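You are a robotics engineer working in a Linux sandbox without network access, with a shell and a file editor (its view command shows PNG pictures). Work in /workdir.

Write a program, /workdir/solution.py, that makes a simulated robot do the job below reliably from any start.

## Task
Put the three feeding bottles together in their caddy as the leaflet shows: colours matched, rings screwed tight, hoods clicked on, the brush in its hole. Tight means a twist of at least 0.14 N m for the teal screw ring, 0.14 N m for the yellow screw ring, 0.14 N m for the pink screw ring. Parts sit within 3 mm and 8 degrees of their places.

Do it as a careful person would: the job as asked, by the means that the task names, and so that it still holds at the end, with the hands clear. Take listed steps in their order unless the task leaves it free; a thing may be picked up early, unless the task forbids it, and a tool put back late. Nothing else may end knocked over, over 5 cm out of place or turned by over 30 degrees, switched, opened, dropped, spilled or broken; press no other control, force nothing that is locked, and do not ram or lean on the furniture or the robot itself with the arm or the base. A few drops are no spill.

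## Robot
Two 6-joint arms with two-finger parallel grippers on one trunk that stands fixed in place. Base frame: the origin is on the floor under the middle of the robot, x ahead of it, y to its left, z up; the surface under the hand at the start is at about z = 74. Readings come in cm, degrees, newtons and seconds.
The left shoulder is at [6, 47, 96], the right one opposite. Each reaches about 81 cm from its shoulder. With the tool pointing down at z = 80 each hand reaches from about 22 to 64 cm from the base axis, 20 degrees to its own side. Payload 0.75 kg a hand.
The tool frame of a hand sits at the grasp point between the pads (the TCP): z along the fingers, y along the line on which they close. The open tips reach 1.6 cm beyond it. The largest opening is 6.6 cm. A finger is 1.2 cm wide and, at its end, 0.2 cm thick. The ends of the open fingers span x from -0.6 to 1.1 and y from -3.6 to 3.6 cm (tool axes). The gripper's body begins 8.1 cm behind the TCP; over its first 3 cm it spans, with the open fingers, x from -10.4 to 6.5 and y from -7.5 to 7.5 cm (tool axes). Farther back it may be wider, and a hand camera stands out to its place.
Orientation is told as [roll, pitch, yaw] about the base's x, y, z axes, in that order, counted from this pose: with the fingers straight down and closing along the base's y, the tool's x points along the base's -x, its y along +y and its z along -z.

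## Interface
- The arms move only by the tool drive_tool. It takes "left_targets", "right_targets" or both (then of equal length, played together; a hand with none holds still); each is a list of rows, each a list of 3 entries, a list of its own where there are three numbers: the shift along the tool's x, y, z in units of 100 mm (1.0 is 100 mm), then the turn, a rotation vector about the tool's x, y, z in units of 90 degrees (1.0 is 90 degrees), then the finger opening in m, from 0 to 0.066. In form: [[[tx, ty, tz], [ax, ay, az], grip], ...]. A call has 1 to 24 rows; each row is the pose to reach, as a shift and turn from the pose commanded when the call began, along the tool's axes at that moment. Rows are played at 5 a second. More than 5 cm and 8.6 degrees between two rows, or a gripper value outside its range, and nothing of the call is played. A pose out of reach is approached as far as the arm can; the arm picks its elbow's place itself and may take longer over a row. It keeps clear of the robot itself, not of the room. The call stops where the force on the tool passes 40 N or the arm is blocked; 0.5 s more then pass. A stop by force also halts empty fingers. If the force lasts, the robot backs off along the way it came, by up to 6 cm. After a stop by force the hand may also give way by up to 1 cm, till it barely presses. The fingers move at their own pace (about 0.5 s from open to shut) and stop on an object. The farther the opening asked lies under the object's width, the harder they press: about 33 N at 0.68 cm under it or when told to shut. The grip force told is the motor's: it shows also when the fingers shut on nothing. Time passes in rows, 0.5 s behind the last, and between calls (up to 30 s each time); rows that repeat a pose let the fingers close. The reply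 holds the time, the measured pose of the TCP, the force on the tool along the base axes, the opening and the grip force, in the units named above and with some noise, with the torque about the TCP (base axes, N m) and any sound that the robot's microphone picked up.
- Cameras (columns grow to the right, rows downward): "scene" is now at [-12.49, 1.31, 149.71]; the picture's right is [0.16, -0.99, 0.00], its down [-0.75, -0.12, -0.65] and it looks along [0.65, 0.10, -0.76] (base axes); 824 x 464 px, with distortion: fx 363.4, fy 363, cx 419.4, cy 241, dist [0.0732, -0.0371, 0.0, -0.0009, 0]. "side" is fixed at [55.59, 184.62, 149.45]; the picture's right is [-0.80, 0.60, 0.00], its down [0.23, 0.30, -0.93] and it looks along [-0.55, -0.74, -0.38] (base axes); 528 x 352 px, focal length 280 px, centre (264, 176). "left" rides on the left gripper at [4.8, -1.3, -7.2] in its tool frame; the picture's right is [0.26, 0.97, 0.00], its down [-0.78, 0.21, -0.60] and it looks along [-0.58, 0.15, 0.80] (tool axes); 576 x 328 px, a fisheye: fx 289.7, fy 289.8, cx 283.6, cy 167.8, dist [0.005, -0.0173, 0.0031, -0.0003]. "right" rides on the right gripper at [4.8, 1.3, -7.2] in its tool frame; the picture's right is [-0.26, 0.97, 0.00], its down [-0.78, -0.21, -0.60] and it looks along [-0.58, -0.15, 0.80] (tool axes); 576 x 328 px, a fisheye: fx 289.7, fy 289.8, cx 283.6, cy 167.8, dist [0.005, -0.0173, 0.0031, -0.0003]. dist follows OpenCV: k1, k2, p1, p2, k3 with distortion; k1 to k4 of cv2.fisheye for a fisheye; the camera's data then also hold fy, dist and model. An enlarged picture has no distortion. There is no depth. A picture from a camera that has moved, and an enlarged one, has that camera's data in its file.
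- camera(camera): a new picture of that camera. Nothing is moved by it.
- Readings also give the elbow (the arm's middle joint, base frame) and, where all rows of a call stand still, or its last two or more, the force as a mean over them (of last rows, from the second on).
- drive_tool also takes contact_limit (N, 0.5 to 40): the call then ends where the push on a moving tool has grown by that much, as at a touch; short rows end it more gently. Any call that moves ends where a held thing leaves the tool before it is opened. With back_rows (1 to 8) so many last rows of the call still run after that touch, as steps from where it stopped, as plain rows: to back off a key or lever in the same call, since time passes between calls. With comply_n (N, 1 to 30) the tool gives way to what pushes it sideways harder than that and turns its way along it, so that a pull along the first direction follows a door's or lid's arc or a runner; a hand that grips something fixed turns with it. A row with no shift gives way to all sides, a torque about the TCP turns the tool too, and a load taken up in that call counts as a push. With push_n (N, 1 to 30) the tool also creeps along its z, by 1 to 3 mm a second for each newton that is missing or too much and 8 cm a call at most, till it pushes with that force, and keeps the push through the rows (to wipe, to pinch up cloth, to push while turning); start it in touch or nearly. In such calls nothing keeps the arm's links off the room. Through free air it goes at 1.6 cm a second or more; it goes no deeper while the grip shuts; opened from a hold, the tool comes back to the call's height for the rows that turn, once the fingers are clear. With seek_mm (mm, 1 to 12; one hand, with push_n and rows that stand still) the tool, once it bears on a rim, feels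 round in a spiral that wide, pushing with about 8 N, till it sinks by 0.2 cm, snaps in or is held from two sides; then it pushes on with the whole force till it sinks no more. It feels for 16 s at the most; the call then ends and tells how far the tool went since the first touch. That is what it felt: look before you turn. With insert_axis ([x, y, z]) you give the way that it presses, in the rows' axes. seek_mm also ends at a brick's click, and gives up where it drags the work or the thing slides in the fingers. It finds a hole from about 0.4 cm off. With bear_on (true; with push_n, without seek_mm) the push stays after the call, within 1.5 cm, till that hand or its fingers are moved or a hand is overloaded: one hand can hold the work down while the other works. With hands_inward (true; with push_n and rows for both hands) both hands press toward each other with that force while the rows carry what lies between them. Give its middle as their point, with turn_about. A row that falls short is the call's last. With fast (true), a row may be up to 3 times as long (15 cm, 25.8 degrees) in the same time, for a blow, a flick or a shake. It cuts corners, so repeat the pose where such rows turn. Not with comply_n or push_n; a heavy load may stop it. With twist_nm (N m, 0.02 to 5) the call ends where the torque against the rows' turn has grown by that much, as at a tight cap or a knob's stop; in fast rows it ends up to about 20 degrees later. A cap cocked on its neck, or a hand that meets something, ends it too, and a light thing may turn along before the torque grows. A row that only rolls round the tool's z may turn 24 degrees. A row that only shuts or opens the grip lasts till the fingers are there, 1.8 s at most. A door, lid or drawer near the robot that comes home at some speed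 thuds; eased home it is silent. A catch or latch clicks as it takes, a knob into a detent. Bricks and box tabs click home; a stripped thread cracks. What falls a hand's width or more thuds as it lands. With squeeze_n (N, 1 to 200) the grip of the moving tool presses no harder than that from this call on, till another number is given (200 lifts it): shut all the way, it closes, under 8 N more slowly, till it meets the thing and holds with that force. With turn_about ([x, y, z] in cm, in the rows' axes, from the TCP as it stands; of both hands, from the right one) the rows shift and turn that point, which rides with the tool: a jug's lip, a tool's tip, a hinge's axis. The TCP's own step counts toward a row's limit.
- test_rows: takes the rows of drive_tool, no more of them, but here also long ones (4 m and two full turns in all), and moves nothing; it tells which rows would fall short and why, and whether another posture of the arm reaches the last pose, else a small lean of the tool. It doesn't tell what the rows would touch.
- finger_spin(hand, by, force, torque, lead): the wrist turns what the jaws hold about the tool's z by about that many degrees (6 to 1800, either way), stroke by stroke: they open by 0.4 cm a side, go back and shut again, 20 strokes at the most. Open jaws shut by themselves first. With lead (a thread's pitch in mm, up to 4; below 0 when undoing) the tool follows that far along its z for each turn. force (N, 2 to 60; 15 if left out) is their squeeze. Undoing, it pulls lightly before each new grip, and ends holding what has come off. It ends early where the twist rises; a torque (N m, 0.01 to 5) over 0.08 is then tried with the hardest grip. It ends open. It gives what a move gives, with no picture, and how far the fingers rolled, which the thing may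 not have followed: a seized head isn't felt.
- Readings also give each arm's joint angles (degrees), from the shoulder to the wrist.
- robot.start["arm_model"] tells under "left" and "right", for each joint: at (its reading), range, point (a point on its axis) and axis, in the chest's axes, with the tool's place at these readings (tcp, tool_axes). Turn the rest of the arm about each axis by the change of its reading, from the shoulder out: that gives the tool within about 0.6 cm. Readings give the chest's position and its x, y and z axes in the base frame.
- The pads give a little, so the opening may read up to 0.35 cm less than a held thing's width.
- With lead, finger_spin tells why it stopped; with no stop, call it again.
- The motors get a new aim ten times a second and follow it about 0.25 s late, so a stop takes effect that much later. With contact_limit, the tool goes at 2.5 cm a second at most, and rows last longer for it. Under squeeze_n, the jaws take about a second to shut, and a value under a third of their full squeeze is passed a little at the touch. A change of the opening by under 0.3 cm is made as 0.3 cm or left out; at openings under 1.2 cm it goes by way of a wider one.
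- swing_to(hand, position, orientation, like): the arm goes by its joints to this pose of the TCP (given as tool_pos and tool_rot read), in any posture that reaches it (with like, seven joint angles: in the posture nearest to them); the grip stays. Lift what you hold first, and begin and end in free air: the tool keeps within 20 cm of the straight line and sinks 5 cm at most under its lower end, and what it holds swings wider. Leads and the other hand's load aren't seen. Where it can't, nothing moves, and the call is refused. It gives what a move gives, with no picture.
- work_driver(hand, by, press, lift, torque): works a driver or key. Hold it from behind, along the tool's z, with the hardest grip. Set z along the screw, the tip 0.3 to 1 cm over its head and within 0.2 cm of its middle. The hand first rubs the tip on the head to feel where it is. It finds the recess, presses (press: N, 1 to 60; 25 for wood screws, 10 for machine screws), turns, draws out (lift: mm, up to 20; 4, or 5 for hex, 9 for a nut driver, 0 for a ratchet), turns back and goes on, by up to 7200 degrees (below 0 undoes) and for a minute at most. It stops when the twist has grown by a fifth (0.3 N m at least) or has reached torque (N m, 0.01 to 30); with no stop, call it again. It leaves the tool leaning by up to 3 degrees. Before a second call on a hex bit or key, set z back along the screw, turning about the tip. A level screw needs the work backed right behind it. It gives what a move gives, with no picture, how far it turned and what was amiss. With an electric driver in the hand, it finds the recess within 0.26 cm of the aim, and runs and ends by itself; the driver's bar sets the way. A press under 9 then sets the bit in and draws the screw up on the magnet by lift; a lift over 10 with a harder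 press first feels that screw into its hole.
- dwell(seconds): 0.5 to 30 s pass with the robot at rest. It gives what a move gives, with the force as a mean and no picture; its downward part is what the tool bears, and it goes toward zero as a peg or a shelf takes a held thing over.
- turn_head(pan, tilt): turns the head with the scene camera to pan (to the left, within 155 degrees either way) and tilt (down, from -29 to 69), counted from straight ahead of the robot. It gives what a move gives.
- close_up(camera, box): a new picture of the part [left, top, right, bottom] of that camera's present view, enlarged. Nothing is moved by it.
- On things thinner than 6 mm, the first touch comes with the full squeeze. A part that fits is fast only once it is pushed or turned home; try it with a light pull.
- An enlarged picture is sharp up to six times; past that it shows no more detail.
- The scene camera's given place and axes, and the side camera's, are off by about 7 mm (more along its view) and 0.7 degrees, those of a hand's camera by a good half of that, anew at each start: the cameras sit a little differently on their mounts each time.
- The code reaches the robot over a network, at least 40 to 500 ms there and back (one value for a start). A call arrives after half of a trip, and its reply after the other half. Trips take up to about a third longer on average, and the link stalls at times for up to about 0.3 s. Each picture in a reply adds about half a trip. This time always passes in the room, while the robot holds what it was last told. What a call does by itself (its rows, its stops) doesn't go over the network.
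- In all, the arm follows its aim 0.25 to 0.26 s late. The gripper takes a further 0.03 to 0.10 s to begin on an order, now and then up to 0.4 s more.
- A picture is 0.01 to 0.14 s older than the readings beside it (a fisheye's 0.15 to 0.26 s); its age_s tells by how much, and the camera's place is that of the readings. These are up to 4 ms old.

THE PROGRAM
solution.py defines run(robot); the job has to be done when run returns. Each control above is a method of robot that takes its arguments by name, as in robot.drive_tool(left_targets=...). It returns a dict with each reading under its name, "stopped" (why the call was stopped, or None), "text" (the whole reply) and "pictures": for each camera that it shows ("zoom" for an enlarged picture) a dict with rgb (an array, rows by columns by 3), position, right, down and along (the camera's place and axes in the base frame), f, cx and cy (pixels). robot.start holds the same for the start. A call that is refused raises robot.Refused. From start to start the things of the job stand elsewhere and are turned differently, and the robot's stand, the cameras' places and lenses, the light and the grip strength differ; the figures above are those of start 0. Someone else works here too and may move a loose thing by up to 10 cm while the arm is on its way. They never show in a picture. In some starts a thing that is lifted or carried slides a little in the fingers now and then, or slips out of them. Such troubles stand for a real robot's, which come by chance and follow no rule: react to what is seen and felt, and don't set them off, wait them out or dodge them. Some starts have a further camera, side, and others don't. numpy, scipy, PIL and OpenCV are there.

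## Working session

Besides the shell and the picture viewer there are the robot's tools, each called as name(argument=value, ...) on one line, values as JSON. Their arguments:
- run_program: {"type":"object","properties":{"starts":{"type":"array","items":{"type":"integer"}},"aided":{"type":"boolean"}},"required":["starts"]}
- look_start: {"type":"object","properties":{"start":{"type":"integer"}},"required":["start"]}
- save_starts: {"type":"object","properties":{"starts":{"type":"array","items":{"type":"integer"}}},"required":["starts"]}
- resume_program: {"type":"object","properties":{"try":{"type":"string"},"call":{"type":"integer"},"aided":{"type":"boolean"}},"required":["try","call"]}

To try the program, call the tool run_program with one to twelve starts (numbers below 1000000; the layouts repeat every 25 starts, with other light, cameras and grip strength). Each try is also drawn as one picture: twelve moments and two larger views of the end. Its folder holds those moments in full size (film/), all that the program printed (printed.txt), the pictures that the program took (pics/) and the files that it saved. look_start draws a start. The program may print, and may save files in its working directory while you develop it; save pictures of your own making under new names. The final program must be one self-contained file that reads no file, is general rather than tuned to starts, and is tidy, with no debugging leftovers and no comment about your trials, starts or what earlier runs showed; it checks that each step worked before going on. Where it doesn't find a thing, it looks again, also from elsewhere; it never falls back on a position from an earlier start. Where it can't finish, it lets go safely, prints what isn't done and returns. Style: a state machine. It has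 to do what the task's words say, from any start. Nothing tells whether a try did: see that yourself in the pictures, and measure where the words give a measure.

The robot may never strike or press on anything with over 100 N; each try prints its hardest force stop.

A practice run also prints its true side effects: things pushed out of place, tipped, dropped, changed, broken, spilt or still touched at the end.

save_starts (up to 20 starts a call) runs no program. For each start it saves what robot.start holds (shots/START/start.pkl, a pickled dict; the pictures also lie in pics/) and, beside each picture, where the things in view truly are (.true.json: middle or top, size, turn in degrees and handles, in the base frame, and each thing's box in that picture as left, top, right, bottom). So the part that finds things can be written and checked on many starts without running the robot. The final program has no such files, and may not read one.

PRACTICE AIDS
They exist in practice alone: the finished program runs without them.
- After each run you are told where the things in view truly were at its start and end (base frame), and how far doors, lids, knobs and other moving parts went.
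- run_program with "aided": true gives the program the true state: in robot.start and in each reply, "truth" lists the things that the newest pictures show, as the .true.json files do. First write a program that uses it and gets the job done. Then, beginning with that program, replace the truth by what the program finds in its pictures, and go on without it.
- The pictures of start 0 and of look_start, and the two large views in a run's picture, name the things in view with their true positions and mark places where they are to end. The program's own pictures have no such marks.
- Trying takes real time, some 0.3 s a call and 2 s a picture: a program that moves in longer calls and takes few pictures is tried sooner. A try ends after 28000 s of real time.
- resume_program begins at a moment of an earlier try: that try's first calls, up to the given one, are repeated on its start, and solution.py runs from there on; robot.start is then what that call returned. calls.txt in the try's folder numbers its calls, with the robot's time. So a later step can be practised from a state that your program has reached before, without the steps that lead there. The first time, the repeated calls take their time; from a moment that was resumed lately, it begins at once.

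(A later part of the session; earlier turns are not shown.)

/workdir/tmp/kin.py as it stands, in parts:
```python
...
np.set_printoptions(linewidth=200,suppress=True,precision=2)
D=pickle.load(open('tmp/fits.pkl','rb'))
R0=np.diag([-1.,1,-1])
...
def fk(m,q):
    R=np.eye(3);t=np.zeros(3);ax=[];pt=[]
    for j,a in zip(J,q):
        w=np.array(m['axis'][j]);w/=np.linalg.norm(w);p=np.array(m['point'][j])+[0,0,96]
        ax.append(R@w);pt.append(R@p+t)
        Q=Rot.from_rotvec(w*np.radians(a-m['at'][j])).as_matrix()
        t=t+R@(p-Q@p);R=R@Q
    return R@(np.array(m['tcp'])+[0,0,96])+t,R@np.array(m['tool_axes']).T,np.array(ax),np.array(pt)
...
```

```bash
cd /workdir; cat > tmp/kin2.py <<'E'
from kin import *
import sys
def precise_q(m,e):
    h=e['h'];q=np.array(e['r'][h+'_joint angles'])[J];return q
def prep(d,h):
    L=[e for e in d['log'] if e['h']==h and e['fit'][2]<.3 and e['fit'][3]>200]
    m=d['model'][h];prev=None
    for e in d['log']:
        if e['h']!=h: continue
        e['q']=precise_q(m,e);e['dq']=np.sign(e['q']-prev) if prev is not None else np.zeros(6);prev=e['q']
        p,R,ax,pt=fk(m,e['q']);e['ax'],e['pt'],e['Rt'],e['tcp']=ax,pt,R,p
        ms=[(.8,(pt[1]+pt[2])/2,1),(.7,(pt[2]+pt[4])/2,2),(.9,p-12*R[:,2]-1*R[:,0],5)]
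        e['tau']=np.array([sum(np.cross(c-pt[j],[0,0,-9.81*w])@ax[j]/100 for w,c,k in ms if k>=j) for j in range(6)])
    return L
def predict(e,x,terms):
    dq=x[:6].copy();k=12
    if 'g' in terms: dq=dq+x[k:k+6]*e['tau'];k+=6
    if 's' in terms: dq=dq+x[k:k+6]*np.sign(e['tau'])*(abs(e['tau'])>1e-4);k+=6
    if 'b' in terms: dq=dq+x[k:k+6]*e['dq'];k+=6
    if 'k' in terms: dq=dq+x[k:k+6]*(e['q']-[45,20,80,0,60,0])/45;k+=6
    cp,cR=e['cam'];cp=cp+e['Rt']@x[6:9];cR=Rot.from_rotvec(e['Rt']@x[9:12],degrees=True).as_matrix()@cR
    for j in range(5,-1,-1):
        Q=Rot.from_rotvec(e['ax'][j]*dq[j],degrees=True).as_matrix();cp=e['pt'][j]+Q@(cp-e['pt'][j]);cR=Q@cR
    if 't' in terms: cp=cp+x[k:k+3];k+=3
    return cp,cR
for terms in sys.argv[1:]:
  print('=====',terms)
  for st,d in D.items():
    Ls=[prep(d,h) for h in('left','right')]
    n=12+6*len([t for t in terms if t in 'gsbk'])+3*('t' in terms)
    def res(x,full=False):
        out=[]
        for i,L in enumerate(Ls):
            for e in L:
                cp,cR=predict(e,x[4+i*n:4+(i+1)*n],terms)
                Y=Rot.from_rotvec([0,0,x[3]],degrees=True).as_matrix()
                tp=Y@e['fit'][0]+e['C']+x[:3];tR=Y@e['fit'][1]
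                rv=Rot.from_matrix(tR@cR.T).as_rotvec(degrees=True)
                out.append(np.r_[(tp-cp)*10,rv])
        out=np.array(out)
        if full: return out
        return np.r_[(out/[.7,.7,.7,.15,.15,.15]).ravel(),x/np.r_[2,2,.1,1,np.tile(np.r_[[3]*6,[.3]*3,[.4]*3,[2]*(n-12)],2)]]
    r=least_squares(res,np.zeros(4+2*n),loss='soft_l1',max_nfev=12)
    o=res(r.x,True)
    print(st,'C',r.x[:4],'rms',o.std(0))
    for i in(0,1):
        x=r.x[4+i*n:4+(i+1)*n];print('   off',x[:6],'cam',x[6:12],*[x[k:k+6] for k in range(12,n,6)])
E
cd tmp; sed -i "s#'tmp/fits.pkl'#'/workdir/tmp/fits.pkl'#" kin.py; export OMP_NUM_THREADS=1 OPENBLAS_NUM_THREADS=1; time timeout 550 python3 kin2.py o g gb gbkt
```

```text
===== o
0 C [-1.    0.24  0.1   0.33] rms [0.53 0.34 0.55 0.06 0.11 0.03]
   off [-1.36 -0.68  0.43  2.59  1.74 -2.45] cam [-0.03  0.03 -0.1   0.31 -0.25  2.17]
   off [-0.59 -0.32  0.36  2.16  0.03 -1.7 ] cam [-0.05 -0.08 -0.4   0.04 -0.02 -1.4 ]
6 C [0.03 0.04 0.43 0.04] rms [0.47 0.46 0.53 0.14 0.16 0.21]
   off [-0.49 -0.04 -0.47  0.69 -0.78  0.91] cam [-0.07 -0.08 -0.27  0.05  0.16 -0.85]
   off [ 0.44 -0.06 -0.64 -0.92 -2.33 -0.18] cam [ 0.13 -0.14  0.17  0.44  0.02 -0.16]
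15 C [-0.05 -0.01  0.22 -0.44] rms [0.82 0.82 0.64 0.08 0.18 0.15]
   off [-0.58 -0.15 -0.45  0.88 -0.3   1.03] cam [ 0.11 -0.19 -0.44  0.18 -0.21 -0.99]
   off [ 0.24 -0.21 -0.58 -0.62 -1.32 -0.59] cam [ 0.2   0.39 -0.08  0.44 -0.64 -0.61]
===== g
0 C [-1.38  0.1  -0.36  0.37] rms [1.35 1.11 1.24 0.69 0.58 0.43]
   off [-0.16 -0.19  0.08  0.85  0.44 -1.34] cam [ 0.01  0.19 -0.23  1.14 -0.03  1.29] [-0.   -0.06  0.36 -0.03  0.08  0.01]
   off [ 0.13 -0.1   0.06  0.98 -0.22 -0.94] cam [ 0.26 -0.24 -0.27 -0.75 -0.12 -0.88] [ 0.   -0.03  0.19  0.08 -0.07  0.  ]
6 C [ 0.2   0.04  0.52 -0.05] rms [0.65 0.7  0.55 0.17 0.18 0.38]
   off [-0.62  0.06 -0.05  0.67 -0.44  0.8 ] cam [-0.07 -0.03 -0.26  0.14  0.14 -0.76] [-0.    0.01 -0.23  0.01 -0.07  0.01]
   off [ 0.32 -0.05 -0.08 -0.89 -1.59 -0.23] cam [ 0.14 -0.13  0.29  0.44 -0.11 -0.2 ] [-0.    0.02 -0.32  0.31 -0.34  0.01]
15 C [ 0.12 -0.06  0.22 -0.57] rms [1.28 1.48 0.69 0.17 0.69 0.47]
   off [-0.5  -0.03 -0.06  0.61 -0.02  0.59] cam [ 0.12 -0.1  -0.17  0.33 -0.04 -0.58] [ 0.   -0.02 -0.22  0.02 -0.   -0.  ]
   off [ 0.27 -0.03 -0.09 -0.32 -0.36 -0.36] cam [ 0.24  0.17  0.09  0.15 -0.36 -0.36] [-0.    0.02 -0.36 -0.01 -0.09  0.  ]
===== gb
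0 C [-1.27  0.11 -0.25  0.25] rms [0.74 0.73 0.83 0.58 0.34 0.59]
   off [-0.76 -0.31  0.07  1.53  0.72 -1.45] cam [ 0.03 -0.   -0.22  0.65 -0.    1.39] [ 0.   -0.04  0.27 -0.    0.11 -0.  ] [-0.08  0.02  0.03 -0.13  0.24  0.61]
   off [-0.21 -0.17  0.06  1.42 -0.25 -1.12] cam [ 0.17 -0.09 -0.35 -0.41 -0.14 -1.05] [-0.   -0.02  0.19  0.11 -0.08  0.  ] [-0.01  0.05  0.04  0.    0.11  0.07]
6 C [ 0.18  0.12 -0.    0.3 ] rms [0.37 0.28 0.29 0.06 0.07 0.05]
   off [-0.65  0.2  -0.02  0.7  -1.03  1.02] cam [ 0.02 -0.14 -0.09  0.01  0.15 -0.82] [ 0.    0.   -0.11 -0.11 -0.1   0.06] [ 0.   -0.01  0.01 -0.   -0.   -0.02]
   off [ 0.45 -0.09 -0.03 -0.96 -3.46 -0.32] cam [ 0.02 -0.29  0.23  0.42  0.44 -0.2 ] [-0.    0.01  0.04  0.41 -0.51  0.02] [-0.01  0.04  0.05  0.05 -0.01 -0.  ]
15 C [ 0.08 -0.05  0.2  -0.46] rms [1.14 1.38 0.81 0.31 0.95 0.55]
   off [-0.36 -0.02 -0.04  0.43 -0.01  0.42] cam [ 0.06 -0.1  -0.11  0.24 -0.03 -0.41] [ 0.   -0.04 -0.17  0.01 -0.   -0.  ] [ 0.07  0.03  0.04 -0.03 -0.01 -0.05]
   off [ 0.25 -0.02 -0.08 -0.2  -0.28 -0.27] cam [ 0.2   0.14  0.12  0.06 -0.28 -0.28] [ 0.    0.01 -0.32 -0.01 -0.07  0.  ] [ 0.12  0.07  0.05  0.04 -0.01 -0.06]
===== gbkt
0 C [-0.98  0.06 -0.14  0.1 ] rms [0.47 0.58 0.58 0.63 0.33 0.37]
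   off [-0.11 -0.1   0.08  1.42  0.5  -1.29] cam [-0.09 -0.17 -0.1   0.79 -0.04  1.25] [ 0.   -0.05  0.25  0.05  0.09  0.  ] [-0.03  0.01  0.03 -0.13  0.19  0.15] [-0.23  0.2  -0.06 -0.09  0.14  0.19] [0.71 0.57 0.26]
   off [ 0.08 -0.06  0.01  1.41 -0.02 -0.94] cam [-0.05  0.09 -0.18 -0.32  0.   -0.9 ] [-0.    0.01  0.03  0.06 -0.02  0.  ] [-0.02  0.01  0.02  0.02  0.09  0.04] [ 0.09  0.08  0.07 -0.17 -0.05 -0.06] [ 0.27 -0.63  0.09]
6 C [ 0.09 -0.06  0.42 -0.43] rms [0.99 0.94 0.81 0.37 0.38 0.37]
   off [-0.5  -0.01 -0.07  0.62 -0.15  0.69] cam [-0.   -0.04 -0.05  0.24 -0.01 -0.68] [-0.    0.01 -0.26  0.03 -0.03 -0.  ] [ 0.02  0.01  0.02 -0.07 -0.01 -0.08] [ 0.1   0.01  0.03 -0.04 -0.03 -0.14] [ 0.06  0.05 -0.02]
   off [ 0.16 -0.03 -0.13 -0.52 -0.58 -0.16] cam [ 0.16 -0.05  0.32  0.29 -0.33 -0.15] [-0.    0.01 -0.49  0.02 -0.13  0.  ] [ 0.08  0.06  0.11 -0.02  0.01 -0.17] [ 0.14  0.05  0.03 -0.04 -0.04 -0.19] [-0.15  0.01 -0.44]
15 C [ 0.06 -0.05  0.17 -0.53] rms [1.14 1.24 0.72 0.26 0.75 0.49]
   off [-0.39 -0.02 -0.05  0.51 -0.02  0.5 ] cam [ 0.07 -0.13 -0.11  0.28 -0.04 -0.48] [-0.   -0.02 -0.18  0.01 -0.   -0.  ] [ 0.07  0.03  0.05 -0.02 -0.02 -0.06] [ 0.07  0.03 -0.02 -0.01  0.   -0.06] [0.01 0.07 0.03]
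   off [ 0.25 -0.02 -0.09 -0.29 -0.28 -0.33] cam [ 0.16  0.16  0.1   0.13 -0.28 -0.34] [ 0.   -0.01 -0.34 -0.01 -0.07  0.  ] [ 0.12  0.08  0.06  0.06 -0.01 -0.09] [ 0.1   0.04  0.01  0.02 -0.01 -0.08] [-0.07 -0.02 -0.22]
real	0m30.743s
user	0m30.718s
sys	0m0.016s
```

```bash
cd /workdir/tmp; sed -i "s/r=least_squares(res,np.zeros(4+2\*n),loss='soft_l1',max_nfev=12)/r=least_squares(res,np.zeros(4+2*n),method='lm',max_nfev=500)/; s/\[.7,.7,.7,.15,.15,.15\]/[.3,.3,.3,.06,.06,.06]/" kin2.py; export OMP_NUM_THREADS=1 OPENBLAS_NUM_THREADS=1; time timeout 550 python3 kin2.py o g gt gb gk
```

```text
===== o
0 C [-1.    0.26  0.15  0.29] rms [0.48 0.33 0.54 0.05 0.07 0.03]
   off [-1.44 -0.72  0.39  2.78  1.71 -4.69] cam [-0.05 -0.15 -0.11  0.16 -0.17  0.15]
   off [-0.59 -0.25  0.23  2.21  0.07 -3.05] cam [-0.07  0.04 -0.44  0.09 -0.01 -0.05]
6 C [0.15 0.15 0.03 0.33] rms [0.33 0.24 0.34 0.05 0.06 0.03]
   off [-0.64  0.16 -0.37  0.67 -1.05  1.89] cam [ 0.04 -0.07 -0.11  0.02  0.13 -0.02]
   off [ 0.45  0.06 -0.06 -0.96 -3.4  -0.5 ] cam [ 0.05 -0.25  0.22  0.38  0.4  -0.  ]
15 C [0.08 0.14 0.14 0.21] rms [0.39 0.29 0.43 0.04 0.06 0.03]
   off [-0.74  0.17 -0.68  0.93 -0.32  2.42] cam [ 0.2  -0.22 -0.52 -0.05 -0.24 -0.04]
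   off [ 0.14  0.16 -0.49 -0.45 -2.05 -1.91] cam [ 0.08  0.29 -0.34  0.34 -0.48 -0.04]
===== g
0 C [-1.08  0.25  0.21  0.29] rms [0.46 0.32 0.46 0.05 0.08 0.03]
   off [-1.36 -0.96  0.49  2.77  1.74 -4.63] cam [-0.07 -0.16 -0.14  0.15 -0.19  0.14] [ 0.    0.02 -0.01  0.11 -0.   -0.46]
   off [-0.54 -0.64 -0.04  2.21  0.11 -3.  ] cam [-0.04  0.06 -0.47  0.11  0.06 -0.05] [ 0.    0.04  0.09 -0.14 -0.29  1.1 ]
6 C [0.17 0.06 0.02 0.26] rms [0.33 0.26 0.31 0.04 0.06 0.03]
   off [-0.61  0.36 -0.05  0.68 -1.05  1.85] cam [ 0.03 -0.07 -0.1   0.03  0.16 -0.02] [ 0.   -0.01 -0.12 -0.11  0.15  0.84]
   off [ 0.4  -0.18  0.02 -0.97 -3.38 -0.49] cam [ 0.06 -0.24  0.23  0.39  0.33 -0.01] [ 0.    0.02  0.01  0.23 -0.01 -0.25]
15 C [0.08 0.09 0.19 0.16] rms [0.37 0.29 0.39 0.04 0.06 0.03]
   off [-0.71  0.29 -0.57  0.94 -0.29  2.4 ] cam [ 0.19 -0.22 -0.54 -0.04 -0.19 -0.04] [ 0.   -0.01 -0.06 -0.15 -0.01  1.28]
   off [ 0.11 -0.2  -0.13 -0.46 -2.09 -1.89] cam [ 0.09  0.29 -0.35  0.33 -0.46 -0.04] [ 0.    0.04 -0.08 -0.04  0.23 -0.03]
===== gt
0 C [-0.74  0.08  0.    0.06] rms [0.33 0.31 0.42 0.05 0.06 0.03]
   off [-0.95 -0.88  0.44  2.8   1.84 -4.49] cam [-0.14 -0.21 -0.23  0.08 -0.1   0.12] [ 0.    0.02 -0.05 -0.07 -0.02  0.96] [ 0.63  0.2  -0.39]
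   off [-0.65 -0.05 -0.03  2.22  0.03 -2.88] cam [-0.08  0.09 -0.29  0.16  0.01 -0.06] [ 0.    0.01  0.02 -0.05 -0.18 -0.  ] [ 0.1  -0.28  0.08]
6 C [ 0.11 -0.05  0.    0.05] rms [0.32 0.23 0.3  0.03 0.06 0.03]
   off [-0.38  0.06 -0.12  0.69 -0.99  1.86] cam [ 0.02 -0.07 -0.21  0.02  0.22 -0.02] [ 0.    0.   -0.08 -0.21  0.11  1.78] [ 0.19  0.01 -0.24]
   off [ 0.17  0.04  0.1  -0.97 -3.46 -0.5 ] cam [ 0.07 -0.25  0.34  0.39  0.27 -0.  ] [ 0.    0.01 -0.02  0.34  0.08 -1.12] [-0.3   0.04  0.18]
15 C [ 0.04 -0.01  0.    0.01] rms [0.36 0.27 0.39 0.04 0.06 0.03]
   off [-0.5   0.22 -0.54  0.95 -0.27  2.45] cam [ 0.18 -0.24 -0.57 -0.07 -0.16 -0.03] [ 0.   -0.01 -0.07 -0.19 -0.01  1.69] [ 0.13  0.07 -0.26]
   off [ 0.01 -0.04 -0.02 -0.46 -2.11 -1.82] cam [ 0.08  0.31 -0.3   0.36 -0.47 -0.06] [ 0.    0.03 -0.13 -0.02  0.28 -0.23] [-0.17 -0.06 -0.1 ]
===== gb
0 C [-1.11  0.25  0.22  0.28] rms [0.46 0.32 0.41 0.04 0.08 0.03]
   off [-1.35 -1.06  0.64  2.77  1.74 -4.62] cam [-0.07 -0.17 -0.14  0.14 -0.19  0.14] [ 0.    0.03 -0.04  0.12  0.07 -0.57] [ 0.01 -0.03 -0.01  0.    0.01  0.  ]
   off [-0.53 -0.72 -0.35  2.23  0.11 -2.99] cam [-0.03  0.07 -0.49  0.13  0.07 -0.05] [ 0.    0.05  0.18 -0.13 -0.45  1.13] [-0.01 -0.02 -0.03 -0.   -0.05 -0.03]
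6 C [0.18 0.08 0.03 0.28] rms [0.32 0.26 0.29 0.04 0.06 0.03]
   off [-0.63  0.32 -0.17  0.68 -1.03  1.84] cam [ 0.03 -0.07 -0.11  0.02  0.16 -0.02] [ 0.   -0.01 -0.1  -0.11  0.11  0.96] [-0.01 -0.    0.01 -0.01 -0.   -0.02]
   off [ 0.41  0.07 -0.44 -0.97 -3.35 -0.49] cam [ 0.05 -0.26  0.21  0.38  0.34 -0.  ] [ 0.   -0.    0.11  0.16 -0.11 -0.21] [-0.02  0.04  0.03 -0.03  0.01 -0.02]
15 C [0.08 0.1  0.19 0.17] rms [0.37 0.29 0.39 0.04 0.06 0.03]
   off [-0.72  0.26 -0.68  0.95 -0.27  2.39] cam [ 0.19 -0.22 -0.54 -0.05 -0.2  -0.03] [ 0.   -0.   -0.03 -0.15 -0.06  1.24] [-0.   -0.01 -0.   -0.01 -0.01 -0.02]
   off [ 0.12  0.04 -0.57 -0.47 -2.09 -1.89] cam [ 0.08  0.28 -0.37  0.33 -0.45 -0.04] [ 0.    0.01  0.03 -0.09  0.09  0.33] [-0.01  0.03  0.01 -0.   -0.01  0.01]
===== gk
0 C [-1.12  0.3   0.18  0.32] rms [0.42 0.3  0.39 0.05 0.07 0.04]
   off [-1.44 -1.4   0.66  2.76  2.02 -4.62] cam [-0.14 -0.16  0.1   0.16 -0.15  0.13] [ 0.    0.02  0.03  0.15 -0.59 -3.13] [ 0.52  0.25  0.13  0.11 -0.12  0.11]
   off [-0.51 -1.91  0.27  2.2   0.32 -2.95] cam [-0.04  0.06 -0.31  0.11  0.09 -0.05] [ 0.    0.21 -0.01 -0.74 -0.49  2.29] [ 0.21 -0.57  0.05 -0.33 -0.15 -0.03]
6 C [0.22 0.05 0.   0.27] rms [0.27 0.26 0.24 0.04 0.05 0.03]
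   off [-0.64  0.92 -1.88  0.68 -0.77  1.82] cam [-0.01 -0.06  0.11  0.03  0.16 -0.03] [ 0.   -0.12  0.34 -0.21 -0.11  1.25] [ 0.28  0.82  0.39 -0.08  0.13 -0.01]
   off [ 0.36 -0.27 -0.89 -0.96 -3.3  -0.54] cam [ 0.09 -0.26  0.2   0.37  0.36  0.  ] [ 0.    0.05  0.21 -0.12 -0.42  0.87] [-0.1  -0.07  0.09 -0.18 -0.08 -0.03]
15 C [0.1  0.08 0.15 0.16] rms [0.32 0.3  0.33 0.04 0.06 0.02]
   off [-0.74  1.13 -2.08  0.94  0.01  2.39] cam [ 0.14 -0.21 -0.27 -0.04 -0.19 -0.03] [ 0.   -0.17  0.35 -0.24 -0.32  0.77] [ 0.39  0.99  0.32 -0.07  0.07  0.  ]
   off [ 0.09 -0.92 -0.55 -0.45 -1.99 -1.92] cam [ 0.11  0.28 -0.36  0.33 -0.4  -0.03] [ 0.    0.15  0.02 -0.35 -0.5  -0.17] [-0.04 -0.41  0.03 -0.08 -0.2   0.02]
real	0m23.144s
user	0m23.104s
sys	0m0.036s
```

```bash
cd /workdir/tmp; cat > kin3.py <<'E'
from kin import *
def ik(m,p,R,q):
    q=q.copy()
    for i in range(6):
        p1,R1,ax,pt=fk(m,q)
        Jm=np.r_[np.cross(ax,p1-pt).T,ax.T]
        q+=np.degrees(np.linalg.solve(Jm,np.r_[p-p1,Rot.from_matrix(R@R1.T).as_rotvec()]))
    return q
for st in (0,6,15):
  d=pickle.load(open(f'../runs/004_start{st}/log.pkl','rb'))
  for h in('left','right'):
    m=d['model'][h];prev=None;rows=[]
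    for e in d['log']:
        if e['h']!=h: continue
        q=np.array(e['r'][h+'_joint angles'])[J];qc=ik(m,e['p'],e['R'],q)
        p,R,ax,pt=fk(m,q)
        ms=[(.8,(pt[1]+pt[2])/2,1),(.7,(pt[2]+pt[4])/2,2),(.9,p-12*R[:,2]-1*R[:,0],5)]
        tau=np.array([sum(np.cross(c-pt[j],[0,0,-9.81*w])@ax[j]/100 for w,c,k in ms if k>=j) for j in range(6)])
        if prev is not None: rows.append((qc-prev,q-qc,tau))
        prev=qc
    A=np.array(rows)
    if st==6 and h=='right':
        for r in A: print(r[0].round(0),r[1],r[2][[1,2,4]])
    out=[]
    for j in range(6):
        ok=abs(A[:,0,j])>2.5
        X=np.c_[np.ones(ok.sum()),np.sign(A[ok,0,j])];c=np.linalg.lstsq(X,A[ok,1,j],rcond=None)[0]
        out.append(f'{c[0]:.2f},{c[1]:.2f}~{(X@c-A[ok,1,j]).std():.2f}')
    print(st,h,' | '.join(out))
E
python3 kin3.py
```

```text
0 left -0.01,-0.04~0.11 | 0.89,-0.62~0.16 | 0.63,-0.36~0.15 | -0.05,-0.16~0.18 | -0.10,-0.18~0.19 | -0.02,-0.16~0.15
0 right -0.05,-0.07~0.11 | 0.86,-0.58~0.36 | 0.57,-0.46~0.28 | 0.03,-0.20~0.19 | -0.02,-0.18~0.22 | -0.07,-0.18~0.21
6 left 0.02,-0.05~0.11 | 0.91,-0.61~0.20 | 0.79,-0.31~0.32 | -0.01,-0.12~0.20 | -0.20,-0.14~0.23 | 0.02,-0.12~0.22
[-17. -12.  26.  32. -14. -48.] [-0.07  1.6   0.08 -0.39  0.33  0.09] [6.23 3.72 0.21]
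[ 19.  15. -27. -40.  13.  24.] [-0.04 -0.05  1.7   0.18 -0.69 -0.  ] [7.62 3.91 0.31]
[ 7. -5.  7. -8. -4. 43.] [-0.19  1.65  0.54  0.15 -0.28 -0.09] [7.29 3.88 0.3 ]
[ 3.  2. -1. -6.  2.  4.] [-0.15  0.48  0.72  0.17 -0.1   0.09] [7.35 3.87 0.27]
[ 2.  7. -9. -3.  5. 21.] [-0.21  0.21  1.17  0.24 -0.39  0.08] [7.86 3.86 0.21]
[ -41.   -9.   15.   57.   -1. -146.] [-0.12  0.28  0.75 -0.62 -0.02  0.4 ] [6.95 3.69 0.08]
[ 44.   5.  -9. -63.   1. 121.] [-0.01  0.15  1.01  0.44 -0.06 -0.29] [7.47 3.83 0.19]
[ -8.  -8.   3.  14.  -1. -16.] [-0.1   1.9   0.09 -0.05 -0.13 -0.12] [7.04 3.92 0.28]
[ -9.  16. -19.  12.   5.  -7.] [-0.04  0.17  1.35 -0.23 -0.66  0.23] [8.21 3.93 0.28]
[  8. -21.  36. -19. -24.   2.] [-0.2   1.88 -0.11  0.83  0.23 -0.75] [6.43 3.79 0.34]
[ -2.  21. -37.   9.  26.   7.] [-0.05  0.58  0.83 -0.01 -0.11 -0.1 ] [8.25 3.91 0.25]
[-21. -17.  33.  38. -22. -57.] [-0.17  1.77  0.05 -0.21  0.16  0.1 ] [6.75 3.75 0.26]
[ 18.  21. -41. -36.  29.  17.] [ 0.16  0.67  0.51 -0.01  0.2   0.15] [8.48 3.9  0.22]
[-14.  -9.  14.  23.  -8. -12.] [-0.18  2.08  0.   -0.26  0.19  0.19] [7.93 3.88 0.23]
[  9.  -9.   9. -10.  -5.  42.] [-0.11  2.04 -0.47 -0.08  0.7  -0.23] [7.26 3.95 0.3 ]
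[ 22.  19. -26. -30.  20.  44.] [ 0.17  0.68  0.22  0.6   0.22 -0.32] [8.48 3.81 0.12]
[-29.  -8.  14.  41. -14. -46.] [-0.24  0.22  1.09 -0.15 -0.16  0.1 ] [8.   3.93 0.26]
[ 25.   6.  -2. -42.  -1.  55.] [ 0.02  0.55  0.78  0.3  -0.13 -0.2 ] [8.35 3.82 0.15]
[ -33.    5.  -16.   48.   16. -109.] [-0.13  0.38  0.82 -0.32  0.07  0.23] [8.67 3.82 0.14]
[ 16. -21.  36. -27. -30.  11.] [ 0.03  1.86  0.01  0.15  0.07 -0.28] [7.3  3.88 0.32]
[  6. -20.  39. -20. -33.  55.] [-0.29  1.57 -0.03  0.55  0.1  -0.88] [5.07 3.56 0.42]
6 right -0.09,0.04~0.11 | 0.95,-0.58~0.49 | 0.57,-0.38~0.43 | 0.02,-0.27~0.22 | -0.02,-0.17~0.31 | -0.01,-0.16~0.22
15 left 0.01,-0.06~0.11 | 0.97,-0.64~0.16 | 0.63,-0.26~0.29 | -0.02,-0.20~0.16 | -0.12,-0.14~0.23 | -0.02,-0.19~0.21
15 right -0.00,-0.03~0.11 | 0.88,-0.64~0.42 | 0.64,-0.38~0.26 | -0.03,-0.26~0.23 | -0.09,-0.18~0.22 | 0.04,-0.24~0.19
```

```bash
cd /workdir; mkdir -p src; cat > src/x_base.py <<'E'
import numpy as np, cv2, pickle, time
from scipy.spatial.transform import Rotation as Rot
R0=np.diag([-1.,1,-1])
def rpy2R(r): return Rot.from_euler('xyz',r,degrees=True).as_matrix()@R0
def R2rpy(R): return Rot.from_matrix(R@R0).as_euler('xyz',degrees=True)
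def ori(az,tilt,roll=0,lean=0):
    return Rot.from_euler('z',az,degrees=True).as_matrix()@Rot.from_euler('y',-tilt,degrees=True).as_matrix()@Rot.from_euler('x',lean,degrees=True).as_matrix()@R0@Rot.from_euler('z',roll,degrees=True).as_matrix()
J=[0,1,3,4,5,6]
def fk(m,q):
    R=np.eye(3);t=np.zeros(3);ax=[];pt=[]
    for j,a in zip(J,q):
        w=np.array(m['axis'][j]);w/=np.linalg.norm(w);p=np.array(m['point'][j])+[0,0,96]
        ax.append(R@w);pt.append(R@p+t)
        Q=Rot.from_rotvec(w*np.radians(a-m['at'][j])).as_matrix()
        t=t+R@(p-Q@p);R=R@Q
    return R@(np.array(m['tcp'])+[0,0,96])+t,R@np.array(m['tool_axes']).T,np.array(ax),np.array(pt)
def ik(m,p,R,q):
    q=np.array(q,float)
    for i in range(8):
        p1,R1,ax,pt=fk(m,q)
        Jm=np.r_[np.cross(ax,p1-pt).T,ax.T]
        q+=np.degrees(np.linalg.solve(Jm,np.r_[p-p1,Rot.from_matrix(R@R1.T).as_rotvec()]))
    return q
E
cat src/x_base.py > solution.py; cat >> solution.py <<'E'
def run(robot):
    out=[]
    robot.swing_to(hand='left',position=[30,47,108],orientation=[0,0,0])
    h='right';m=robot.start['arm_model'][h]
    for P,tilt in (([52,-3,92.],30),([36,-30,88.],10)):
        p=np.array(P);R=ori(np.degrees(np.arctan2(p[1]+47,p[0]-6)),tilt)
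        r=robot.swing_to(hand=h,position=list(p),orientation=list(R2rpy(R)))
        q0=ik(m,p,R,np.array(r[h+'_joint angles'])[J])
        def go(q,n=1):
            nonlocal p,R
            p2,R2=fk(m,q)[:2]
            d=R.T@(p2-p); rv=Rot.from_matrix(R.T@R2).as_rotvec(degrees=True)
            r=robot.drive_tool(**{h+'_targets':[[list(d*(i+1)/n/10),list(rv*(i+1)/n/90),0.066] for i in range(n)]})
            p,R=p2,R2;rec(r,q)
        def rec(r,q):
            qr=np.array(r[h+'_joint angles'])[J]
            p1,R1,ax,pt=fk(m,qr);Jm=np.cross(ax,p1-pt).T
            qr=qr+np.degrees(np.linalg.pinv(Jm)@(np.array(r[h+'_tool_pos'])-p1))
            out.append((r['time'],q-q0,qr-q0,np.array(r[h+'_contact_force']),np.array(r[h+'_tool_pos'])))
        q=q0.copy();rec(r,q)
        st=np.array([.05,.2,.15,.1,.1,.1])
        for s,n in((1,10),(-1,14),(1,14)):
            for i in range(n):
                q=q+s*st;go(q)
            for i in range(4): rec(robot.dwell(seconds=1),q)
        for s in(-1,1,-1,1):
            q=q+s*np.array([1,3,3,2,2,2]);go(q,6)
            for i in range(2): rec(robot.dwell(seconds=1),q)
    pickle.dump(out,open('log.pkl','wb'))
E
```

```text
(no output)
```

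run_program(starts=[6])

```text
start 6: the program ran to its end; ended at 157 s after 127 calls; force stops 0; side effects: none; picture: runs/005_start6/film.png
truly, at the start (base frame, cm): teal feeding bottle middle [48.0, 31.0, 80.4], turned -90.0 degrees; vent tube middle [35.6, 18.6, 76.3], turned -120.0 degrees; bottle teat middle [34.0, 5.9, 77.0], turned 153.0 degrees; yellow feeding bottle middle [61.1, 30.1, 80.4], turned -45.0 degrees; vent tube middle [43.7, 7.4, 76.3], turned 100.0 degrees; bottle teat middle [43.0, 19.3, 77.0], turned -90.0 degrees; pink feeding bottle middle [55.6, 40.8, 79.4], turned -39.0 degrees; vent tube middle [62.8, 10.6, 76.3], turned 164.0 degrees; bottle teat middle [34.7, -2.8, 77.0], turned -180.0 degrees; teat brush middle [38.5, -13.0, 80.9], turned -90.0 degrees; teal screw ring middle [63.5, -17.0, 76.3], turned 87.0 degrees; teal teat hood middle [31.7, -36.0, 76.7], turned -67.0 degrees; yellow screw ring middle [30.6, -21.9, 76.1], turned 164.0 degrees; yellow teat hood middle [45.7, -39.3, 76.1], turned 21.0 degrees; pink screw ring middle [40.8, -22.6, 76.3], turned 101.0 degrees; pink teat hood middle [59.2, -24.8, 77.1], turned 67.0 degrees
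truly, at the end (base frame, cm): teal feeding bottle middle [48.0, 31.0, 80.4], turned -90.0 degrees; vent tube middle [35.6, 18.6, 76.3], turned -120.0 degrees; bottle teat middle [34.0, 5.9, 77.0], turned 153.0 degrees; yellow feeding bottle middle [61.1, 30.1, 80.4], turned -45.0 degrees; vent tube middle [43.7, 7.4, 76.3], turned 100.0 degrees; bottle teat middle [43.0, 19.3, 77.0], turned -90.0 degrees; pink feeding bottle middle [55.6, 40.8, 79.4], turned -39.0 degrees; vent tube middle [62.8, 10.6, 76.3], turned 164.0 degrees; bottle teat middle [34.7, -2.8, 77.0], turned -180.0 degrees; teat brush middle [38.5, -13.0, 80.9], turned -90.0 degrees; teal screw ring middle [63.5, -17.0, 76.3], turned 87.0 degrees; teal teat hood middle [31.7, -36.0, 76.7], turned -67.0 degrees; yellow screw ring middle [30.6, -21.9, 76.1], turned 164.0 degrees; yellow teat hood middle [45.7, -39.3, 76.1], turned 21.0 degrees; pink screw ring middle [40.8, -22.6, 76.3], turned 101.0 degrees; pink teat hood middle [59.2, -24.8, 77.1], turned 67.0 degrees
```

```bash
cd /workdir; python3 -c "
import pickle,numpy as np
np.set_printoptions(linewidth=200,suppress=True,precision=2,floatmode='fixed',sign=' ')
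L=pickle.load(open('runs/005_start6/log.pkl','rb'))
for e in L[:63]: print(e[0],e[1][:4],e[2][:3],(e[2]-e[1]),e[3].round(0).astype(int))
print()
for e in L[63+50:]: print(e[0],e[1][:4],(e[2]-e[1]))
"
```

```text
3.6 [ 0.00  0.00  0.00  0.00] [-0.07  0.38  0.87] [-0.07  0.38  0.87  0.09  0.62  0.05] [-8 -8  0]
4.5 [ 0.05  0.20  0.15  0.10] [-0.06  0.53  0.79] [-0.11  0.33  0.64  0.19  0.04 -0.05] [-2 -3  2]
5.4 [ 0.10  0.40  0.30  0.20] [-0.05  0.83  0.80] [-0.15  0.43  0.50  0.10  0.24 -0.15] [-6 -5  0]
6.3 [ 0.15  0.60  0.45  0.30] [-0.01  1.01  0.84] [-0.16  0.41  0.39  0.00  0.18 -0.15] [-7 -7  0]
7.2 [ 0.20  0.80  0.60  0.40] [ 0.00  1.14  0.83] [-0.20  0.34  0.23 -0.09  0.26 -0.15] [-1 -1  2]
8.1 [ 0.25  1.00  0.75  0.50] [ 0.16  1.27  0.87] [-0.09  0.27  0.12 -0.20  0.12 -0.05] [-2 -2  2]
9.1 [ 0.30  1.20  0.90  0.60] [ 0.18  1.74  1.03] [-0.12  0.54  0.13  0.00  0.36 -0.15] [ 1  0  2]
9.9 [ 0.35  1.40  1.05  0.70] [ 0.23  1.84  1.19] [-0.12  0.44  0.14 -0.08  0.31 -0.25] [-3 -4  1]
10.8 [ 0.40  1.60  1.20  0.80] [ 0.30  2.11  1.29] [-0.10  0.51  0.09 -0.19  0.15 -0.25] [-2 -3  1]
11.7 [ 0.45  1.80  1.35  0.90] [ 0.29  2.34  1.43] [-0.16  0.54  0.08  0.21  0.06 -0.35] [ 2  2  2]
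12.6 [ 0.50  2.00  1.50  1.00] [ 0.30  2.29  1.79] [-0.20  0.29  0.29  0.11  0.13 -0.45] [ 1  1  2]
14.2 [ 0.50  2.00  1.50  1.00] [ 0.31  2.36  1.82] [-0.19  0.36  0.32  0.11  0.05 -0.45] [ 1  0  4]
15.9 [ 0.50  2.00  1.50  1.00] [ 0.32  2.40  1.82] [-0.18  0.40  0.32  0.11  0.07 -0.45] [-2 -2  2]
17.6 [ 0.50  2.00  1.50  1.00] [ 0.34  2.43  1.82] [-0.16  0.43  0.32  0.09  0.06 -0.45] [-2 -3  2]
19.3 [ 0.50  2.00  1.50  1.00] [ 0.34  2.46  1.83] [-0.16  0.46  0.33  0.09  0.06 -0.45] [-1 -1  2]
20.2 [ 0.45  1.80  1.35  0.90] [ 0.36  2.47  1.85] [-0.09  0.67  0.50  0.10  0.21 -0.25] [-3 -4  1]
21.1 [ 0.40  1.60  1.20  0.80] [ 0.37  2.49  1.73] [-0.03  0.89  0.53  0.10  0.38 -0.05] [-8 -7 -2]
22.0 [ 0.35  1.40  1.05  0.70] [ 0.37  2.51  1.68] [ 0.02  1.11  0.63  0.20  0.52  0.05] [-4 -4 -2]
22.9 [ 0.30  1.20  0.90  0.60] [ 0.34  2.48  1.39] [ 0.04  1.28  0.49 -0.11  0.23  0.05] [ 2  2  0]
23.8 [ 0.25  1.00  0.75  0.50] [ 0.33  2.50  1.38] [ 0.08  1.50  0.63 -0.01 -0.08  0.25] [ 8  8  0]
24.8 [ 0.20  0.80  0.60  0.40] [ 0.33  2.49  1.35] [ 0.13  1.69  0.75  0.09  0.10  0.15] [ 4  5 -2]
25.9 [ 0.15  0.60  0.45  0.30] [ 0.34  2.45  1.39] [ 0.19  1.85  0.94 -0.11 -0.29  0.15] [ 4  4 -3]
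26.8 [ 0.10  0.40  0.30  0.20] [ 0.33  2.43  1.38] [ 0.23  2.03  1.08  0.12 -0.09  0.05] [ 4  4 -3]
27.7 [ 0.05  0.20  0.15  0.10] [ 0.28  2.32  1.15] [ 0.23  2.12  1.00  0.10 -0.01  0.05] [ 6  6 -2]
28.6 [ 0.00  0.00  0.00 -0.00] [ 0.24  2.24  0.43] [ 0.24  2.24  0.43  0.19  0.56  0.05] [ 0  0 -4]
29.5 [-0.05 -0.20 -0.15 -0.10] [ 0.10  2.19  0.34] [ 0.15  2.39  0.49  0.31  0.29 -0.05] [ 2  2 -4]
30.4 [-0.10 -0.40 -0.30 -0.20] [ 0.05  1.87  0.35] [ 0.15  2.27  0.65  0.30  0.11 -0.05] [ 7  6 -2]
31.3 [-0.15 -0.60 -0.45 -0.30] [ 0.01  1.83  0.02] [ 0.16  2.43  0.47  0.21  0.46  0.05] [ 0  0 -5]
32.2 [-0.20 -0.80 -0.60 -0.40] [ 0.02  1.63 -0.07] [ 0.22  2.43  0.53  0.21  0.37  0.05] [ 1  1 -4]
33.9 [-0.20 -0.80 -0.60 -0.40] [-0.04  1.56 -0.16] [ 0.16  2.36  0.44  0.20  0.36  0.05] [ 4  4 -3]
35.5 [-0.20 -0.80 -0.60 -0.40] [-0.06  1.51 -0.15] [ 0.14  2.31  0.45  0.19  0.39  0.05] [ 3  2 -4]
37.2 [-0.20 -0.80 -0.60 -0.40] [-0.06  1.43 -0.16] [ 0.14  2.23  0.44  0.19  0.37  0.05] [ 3  3 -3]
38.9 [-0.20 -0.80 -0.60 -0.40] [-0.05  1.41 -0.25] [ 0.15  2.21  0.35  0.20  0.39  0.05] [ 2  2 -3]
39.8 [-0.15 -0.60 -0.45 -0.30] [-0.09  1.35 -0.17] [ 0.06  1.95  0.28  0.11  0.06 -0.05] [ 8  7 -2]
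40.7 [-0.10 -0.40 -0.30 -0.20] [-0.08  1.32  0.16] [ 0.02  1.72  0.46  0.01 -0.10 -0.25] [ 10  10   1]
41.6 [-0.05 -0.20 -0.15 -0.10] [-0.07  1.31  0.14] [-0.02  1.51  0.29  0.09  0.18 -0.25] [-2 -2 -2]
42.4 [ 0.00  0.00  0.00 -0.00] [-0.07  1.30  0.41] [-0.07  1.30  0.41 -0.01 -0.14 -0.15] [ 3  2 -1]
43.4 [ 0.05  0.20  0.15  0.10] [-0.07  1.26  0.58] [-0.12  1.06  0.43 -0.11 -0.21  0.05] [ 7  5  1]
44.2 [ 0.10  0.40  0.30  0.20] [-0.06  1.25  0.61] [-0.16  0.85  0.31 -0.21 -0.06  0.05] [ 2  1  1]
45.2 [ 0.15  0.60  0.45  0.30] [ 0.04  1.21  0.79] [-0.11  0.61  0.34 -0.31 -0.08  0.05] [ 4  3  2]
46.1 [ 0.20  0.80  0.60  0.40] [ 0.06  1.29  0.75] [-0.14  0.49  0.15  0.10  0.09 -0.05] [-1 -1  2]
47.0 [ 0.25  1.00  0.75  0.50] [ 0.07  1.30  0.87] [-0.18  0.30  0.12  0.00  0.01 -0.15] [ 0  1  2]
47.9 [ 0.30  1.20  0.90  0.60] [ 0.21  1.66  1.08] [-0.09  0.46  0.18 -0.09  0.23  0.05] [-2 -4  1]
48.8 [ 0.35  1.40  1.05  0.70] [ 0.23  1.68  1.35] [-0.12  0.28  0.30 -0.21  0.20 -0.05] [ 2  1  3]
49.7 [ 0.40  1.60  1.20  0.80] [ 0.34  1.92  1.47] [-0.06  0.32  0.27 -0.31  0.00  0.05] [ 1  2  3]
50.5 [ 0.45  1.80  1.35  0.90] [ 0.33  2.07  1.66] [-0.12  0.27  0.31  0.09 -0.09 -0.05] [ 0  2  3]
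51.4 [ 0.50  2.00  1.50  1.00] [ 0.41  2.44  1.80] [-0.09  0.44  0.30 -0.09  0.14 -0.05] [-4 -4  1]
53.1 [ 0.50  2.00  1.50  1.00] [ 0.43  2.47  1.81] [-0.07  0.47  0.31 -0.08  0.13 -0.05] [-3 -5  1]
54.8 [ 0.50  2.00  1.50  1.00] [ 0.43  2.49  1.83] [-0.07  0.49  0.33 -0.11  0.18 -0.05] [-4 -4  2]
56.5 [ 0.50  2.00  1.50  1.00] [ 0.44  2.51  1.84] [-0.06  0.51  0.34 -0.11  0.18 -0.05] [-4 -3  1]
58.1 [ 0.50  2.00  1.50  1.00] [ 0.46  2.52  1.87] [-0.04  0.52  0.37 -0.10  0.20 -0.05] [-3 -4  1]
60.2 [-0.50 -1.00 -1.50 -1.00] [-0.45  1.22 -0.69] [ 0.05  2.22  0.81  0.30  0.06 -0.05] [ 3  4 -4]
61.9 [-0.50 -1.00 -1.50 -1.00] [-0.47  1.14 -0.74] [ 0.03  2.14  0.76  0.29  0.08 -0.05] [ 1  1 -3]
63.6 [-0.50 -1.00 -1.50 -1.00] [-0.47  1.12 -0.83] [ 0.03  2.12  0.67  0.29  0.11 -0.05] [ 1  2 -4]
65.6 [ 0.50  2.00  1.50  1.00] [ 0.34  2.18  1.99] [-0.16  0.18  0.49 -0.11 -0.07 -0.15] [ 1  0  3]
67.3 [ 0.50  2.00  1.50  1.00] [ 0.37  2.18  2.27] [-0.13  0.18  0.77 -0.10 -0.18 -0.15] [ 2  1  2]
69.0 [ 0.50  2.00  1.50  1.00] [ 0.38  2.19  2.34] [-0.12  0.19  0.84 -0.10 -0.21 -0.15] [ 1  2  2]
70.8 [-0.50 -1.00 -1.50 -1.00] [-0.35  1.45 -0.93] [ 0.15  2.45  0.57  0.30  0.69 -0.05] [ 2  3 -3]
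72.5 [-0.50 -1.00 -1.50 -1.00] [-0.41  1.41 -1.04] [ 0.09  2.41  0.46  0.31  0.60 -0.15] [ 2  2 -4]
74.2 [-0.50 -1.00 -1.50 -1.00] [-0.41  1.31 -1.03] [ 0.09  2.31  0.47  0.31  0.61 -0.15] [ 2  2 -4]
76.1 [ 0.50  2.00  1.50  1.00] [ 0.27  2.33  1.53] [-0.23  0.33  0.03  0.00  0.07 -0.15] [ 0  0  3]
77.8 [ 0.50  2.00  1.50  1.00] [ 0.31  2.33  1.65] [-0.19  0.33  0.15 -0.01  0.12 -0.15] [ 1  1  2]
79.4 [ 0.50  2.00  1.50  1.00] [ 0.34  2.37  1.70] [-0.16  0.37  0.20 -0.01  0.15 -0.15] [ 0  0  2]

135.9 [ 0.50  2.00  1.50  1.00] [-0.03  0.25  0.19  0.10 -0.08 -0.16]
137.8 [-0.50 -1.00 -1.50 -1.00] [ 0.26  1.27  0.60  0.10  0.42  0.24]
139.5 [-0.50 -1.00 -1.50 -1.00] [ 0.26  1.24  0.53  0.10  0.44  0.24]
141.2 [-0.50 -1.00 -1.50 -1.00] [ 0.26  1.20  0.49  0.10  0.40  0.24]
143.1 [ 0.50  2.00  1.50  1.00] [-0.24  0.19 -0.31 -0.10  0.04 -0.16]
144.8 [ 0.50  2.00  1.50  1.00] [-0.19  0.25 -0.11 -0.08  0.02 -0.16]
146.4 [ 0.50  2.00  1.50  1.00] [-0.16  0.28 -0.07 -0.11  0.03 -0.16]
148.3 [-0.50 -1.00 -1.50 -1.00] [ 0.38  1.36  0.82 -0.19  0.13  0.74]
150.0 [-0.50 -1.00 -1.50 -1.00] [ 0.40  1.32  0.71 -0.18  0.14  0.74]
151.7 [-0.50 -1.00 -1.50 -1.00] [ 0.39  1.28  0.66 -0.19  0.09  0.74]
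153.6 [ 0.50  2.00  1.50  1.00] [-0.31  0.07  0.10 -0.09 -0.29 -0.46]
155.3 [ 0.50  2.00  1.50  1.00] [-0.32  0.08  0.23  0.01 -0.27 -0.46]
156.9 [ 0.50  2.00  1.50  1.00] [-0.31  0.09  0.27  0.01 -0.27 -0.46]
```

```bash
cd /workdir; cat > tmp/col.py <<'E'
import pickle,json,cv2,numpy as np
np.set_printoptions(linewidth=200,suppress=True,precision=3)
rng=dict(teal=(140,190),yellow=(25,65),pink=(310,365),vent=(240,290),teat=(20,50),brush=(5,35))
out={k:[] for k in rng};M={'left':[],'right':[]};W=[];mat=[]
for i in range(25):
    s=pickle.load(open(f'shots/{i}/start.pkl','rb'))
    for c in('left','right'):
        p=s['pictures'][c];m=s['arm_model'][c];R=np.array(m['tool_axes']).T
        M[c].append(np.r_[(p['position']-np.array(m['tcp'])-s['chest position'])@R,p['right']@R,p['along']@R])
        im=p['rgb'].astype(np.float32)/255
        hsv=cv2.cvtColor(im,cv2.COLOR_RGB2HSV)
        w=im[(hsv[...,1]<.2)&(hsv[...,2]>np.percentile(hsv[...,2],85))];w=np.median(w,0);W.append(w/w[1])
        hsv=cv2.cvtColor(im/w*w[1],cv2.COLOR_RGB2HSV)
        mm=(hsv[...,0]>190)&(hsv[...,0]<235)&(hsv[...,1]>.25)&(hsv[...,2]>.15);mat.append(np.percentile(hsv[mm],[5,50,95],axis=0).T.ravel())
        for t in json.load(open(f'shots/{i}/pics/000_{c}.true.json'))['things']:
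            n=t['name'];k='vent' if 'vent' in n else 'brush' if 'brush' in n else 'teat' if n=='bottle teat' else n.split()[0]
            l,u,r,b=t['box'];x=hsv[u:b,l:r].reshape(-1,3).copy()
            if k=='pink':x[x[:,0]<20,0]+=360
            x=x[(x[:,0]>rng[k][0])&(x[:,0]<rng[k][1])&(x[:,1]>.3)&(x[:,2]>.2)]
            if len(x)>150: out[k].append(np.percentile(x,[10,50,90],axis=0).T.ravel())
for c in M: print(c,np.mean(M[c],0),np.std(M[c],0))
print('white',np.min(W,0),np.max(W,0))
out['mat']=mat
for k,v in out.items():
    v=np.array(v);print(k,len(v));print(np.percentile(v,[2,50,98],axis=0).round(2))
E
python3 tmp/col.py
```

```text
numpy/_core/fromnumeric.py:3860: RuntimeWarning: Mean of empty slice.
  return _methods._mean(a, axis=axis, dtype=dtype,
numpy/_core/_methods.py:136: RuntimeWarning: invalid value encountered in divide
  ret = um.true_divide(
Traceback (most recent call last):
  File "/workdir/tmp/col.py", line 14, in <module>
    mm=(hsv[...,0]>190)&(hsv[...,0]<235)&(hsv[...,1]>.25)&(hsv[...,2]>.15);mat.append(np.percentile(hsv[mm],[5,50,95],axis=0).T.ravel())
                                                                                      ~~~~~~~~~~~~~^^^^^^^^^^^^^^^^^^^^^^^^^^
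IndexError: index -1 is out of bounds for axis 0 with size 0
```

```bash
cd /workdir; sed -i 's/np.percentile(hsv\[...,2\],85)/np.percentile(hsv[...,2],85)-.01/' tmp/col.py; python3 tmp/col.py
```

```text
Traceback (most recent call last):
  File "/workdir/tmp/col.py", line 17, in <module>
    l,u,r,b=t['box'];x=hsv[u:b,l:r].reshape(-1,3).copy()
            ~^^^^^^^
KeyError: 'box'
```

```bash
cd /workdir; sed -i "s/l,u,r,b=t\['box'\]/l,u,r,b=t.get('box',[0,0,1,1])/" tmp/col.py; python3 tmp/col.py
```

```text
left [ 4.837 -1.287 -7.251  0.256  0.967  0.    -0.577  0.153  0.802] [0.017 0.013 0.017 0.001 0.    0.001 0.001 0.001 0.   ]
right [ 4.821  1.29  -7.217 -0.256  0.967  0.    -0.577 -0.153  0.802] [0.035 0.041 0.015 0.001 0.    0.001 0.001 0.001 0.001]
white [0.908 1.    0.899] [1.114 1.    1.023]
teal 86
[[167.93 171.6  175.02   0.33   0.49   0.59   0.22   0.28   0.39]
 [174.91 176.94 179.65   0.49   0.71   0.8    0.27   0.42   0.56]
 [178.85 180.56 186.12   0.65   0.81   0.89   0.56   0.69   0.78]]
yellow 78
[[34.97 41.78 44.2   0.36  0.55  0.71  0.26  0.42  0.55]
 [43.4  46.62 48.99  0.48  0.74  0.81  0.41  0.69  0.85]
 [46.32 49.63 52.19  0.57  0.81  0.9   0.68  0.9   0.98]]
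pink 75
[[325.4  332.15 334.75   0.31   0.37   0.43   0.28   0.44   0.61]
 [333.21 337.32 340.19   0.36   0.44   0.51   0.41   0.65   0.79]
 [341.1  344.09 347.32   0.39   0.51   0.57   0.67   0.85   0.99]]
vent 83
[[242.83 247.94 250.61   0.31   0.35   0.39   0.25   0.41   0.53]
 [245.76 251.7  253.75   0.34   0.38   0.44   0.39   0.6    0.75]
 [257.21 259.49 261.88   0.38   0.44   0.52   0.63   0.83   0.98]]
teat 84
[[29.17 33.51 36.64  0.32  0.42  0.51  0.3   0.44  0.58]
 [33.7  36.14 39.63  0.38  0.48  0.56  0.48  0.68  0.84]
 [36.49 39.12 44.83  0.42  0.54  0.64  0.69  0.88  1.  ]]
brush 34
[[12.51 20.38 24.47  0.36  0.58  0.75  0.34  0.55  0.66]
 [15.28 22.82 26.74  0.41  0.71  0.82  0.47  0.71  0.85]
 [17.79 24.65 30.7   0.46  0.78  0.85  0.6   0.85  0.97]]
mat 50
[[205.1  208.31 211.79   0.27   0.3    0.34   0.22   0.34   0.41]
 [208.85 211.59 215.03   0.32   0.36   0.4    0.29   0.43   0.51]
 [212.13 213.93 217.03   0.35   0.39   0.44   0.4    0.57   0.67]]
```

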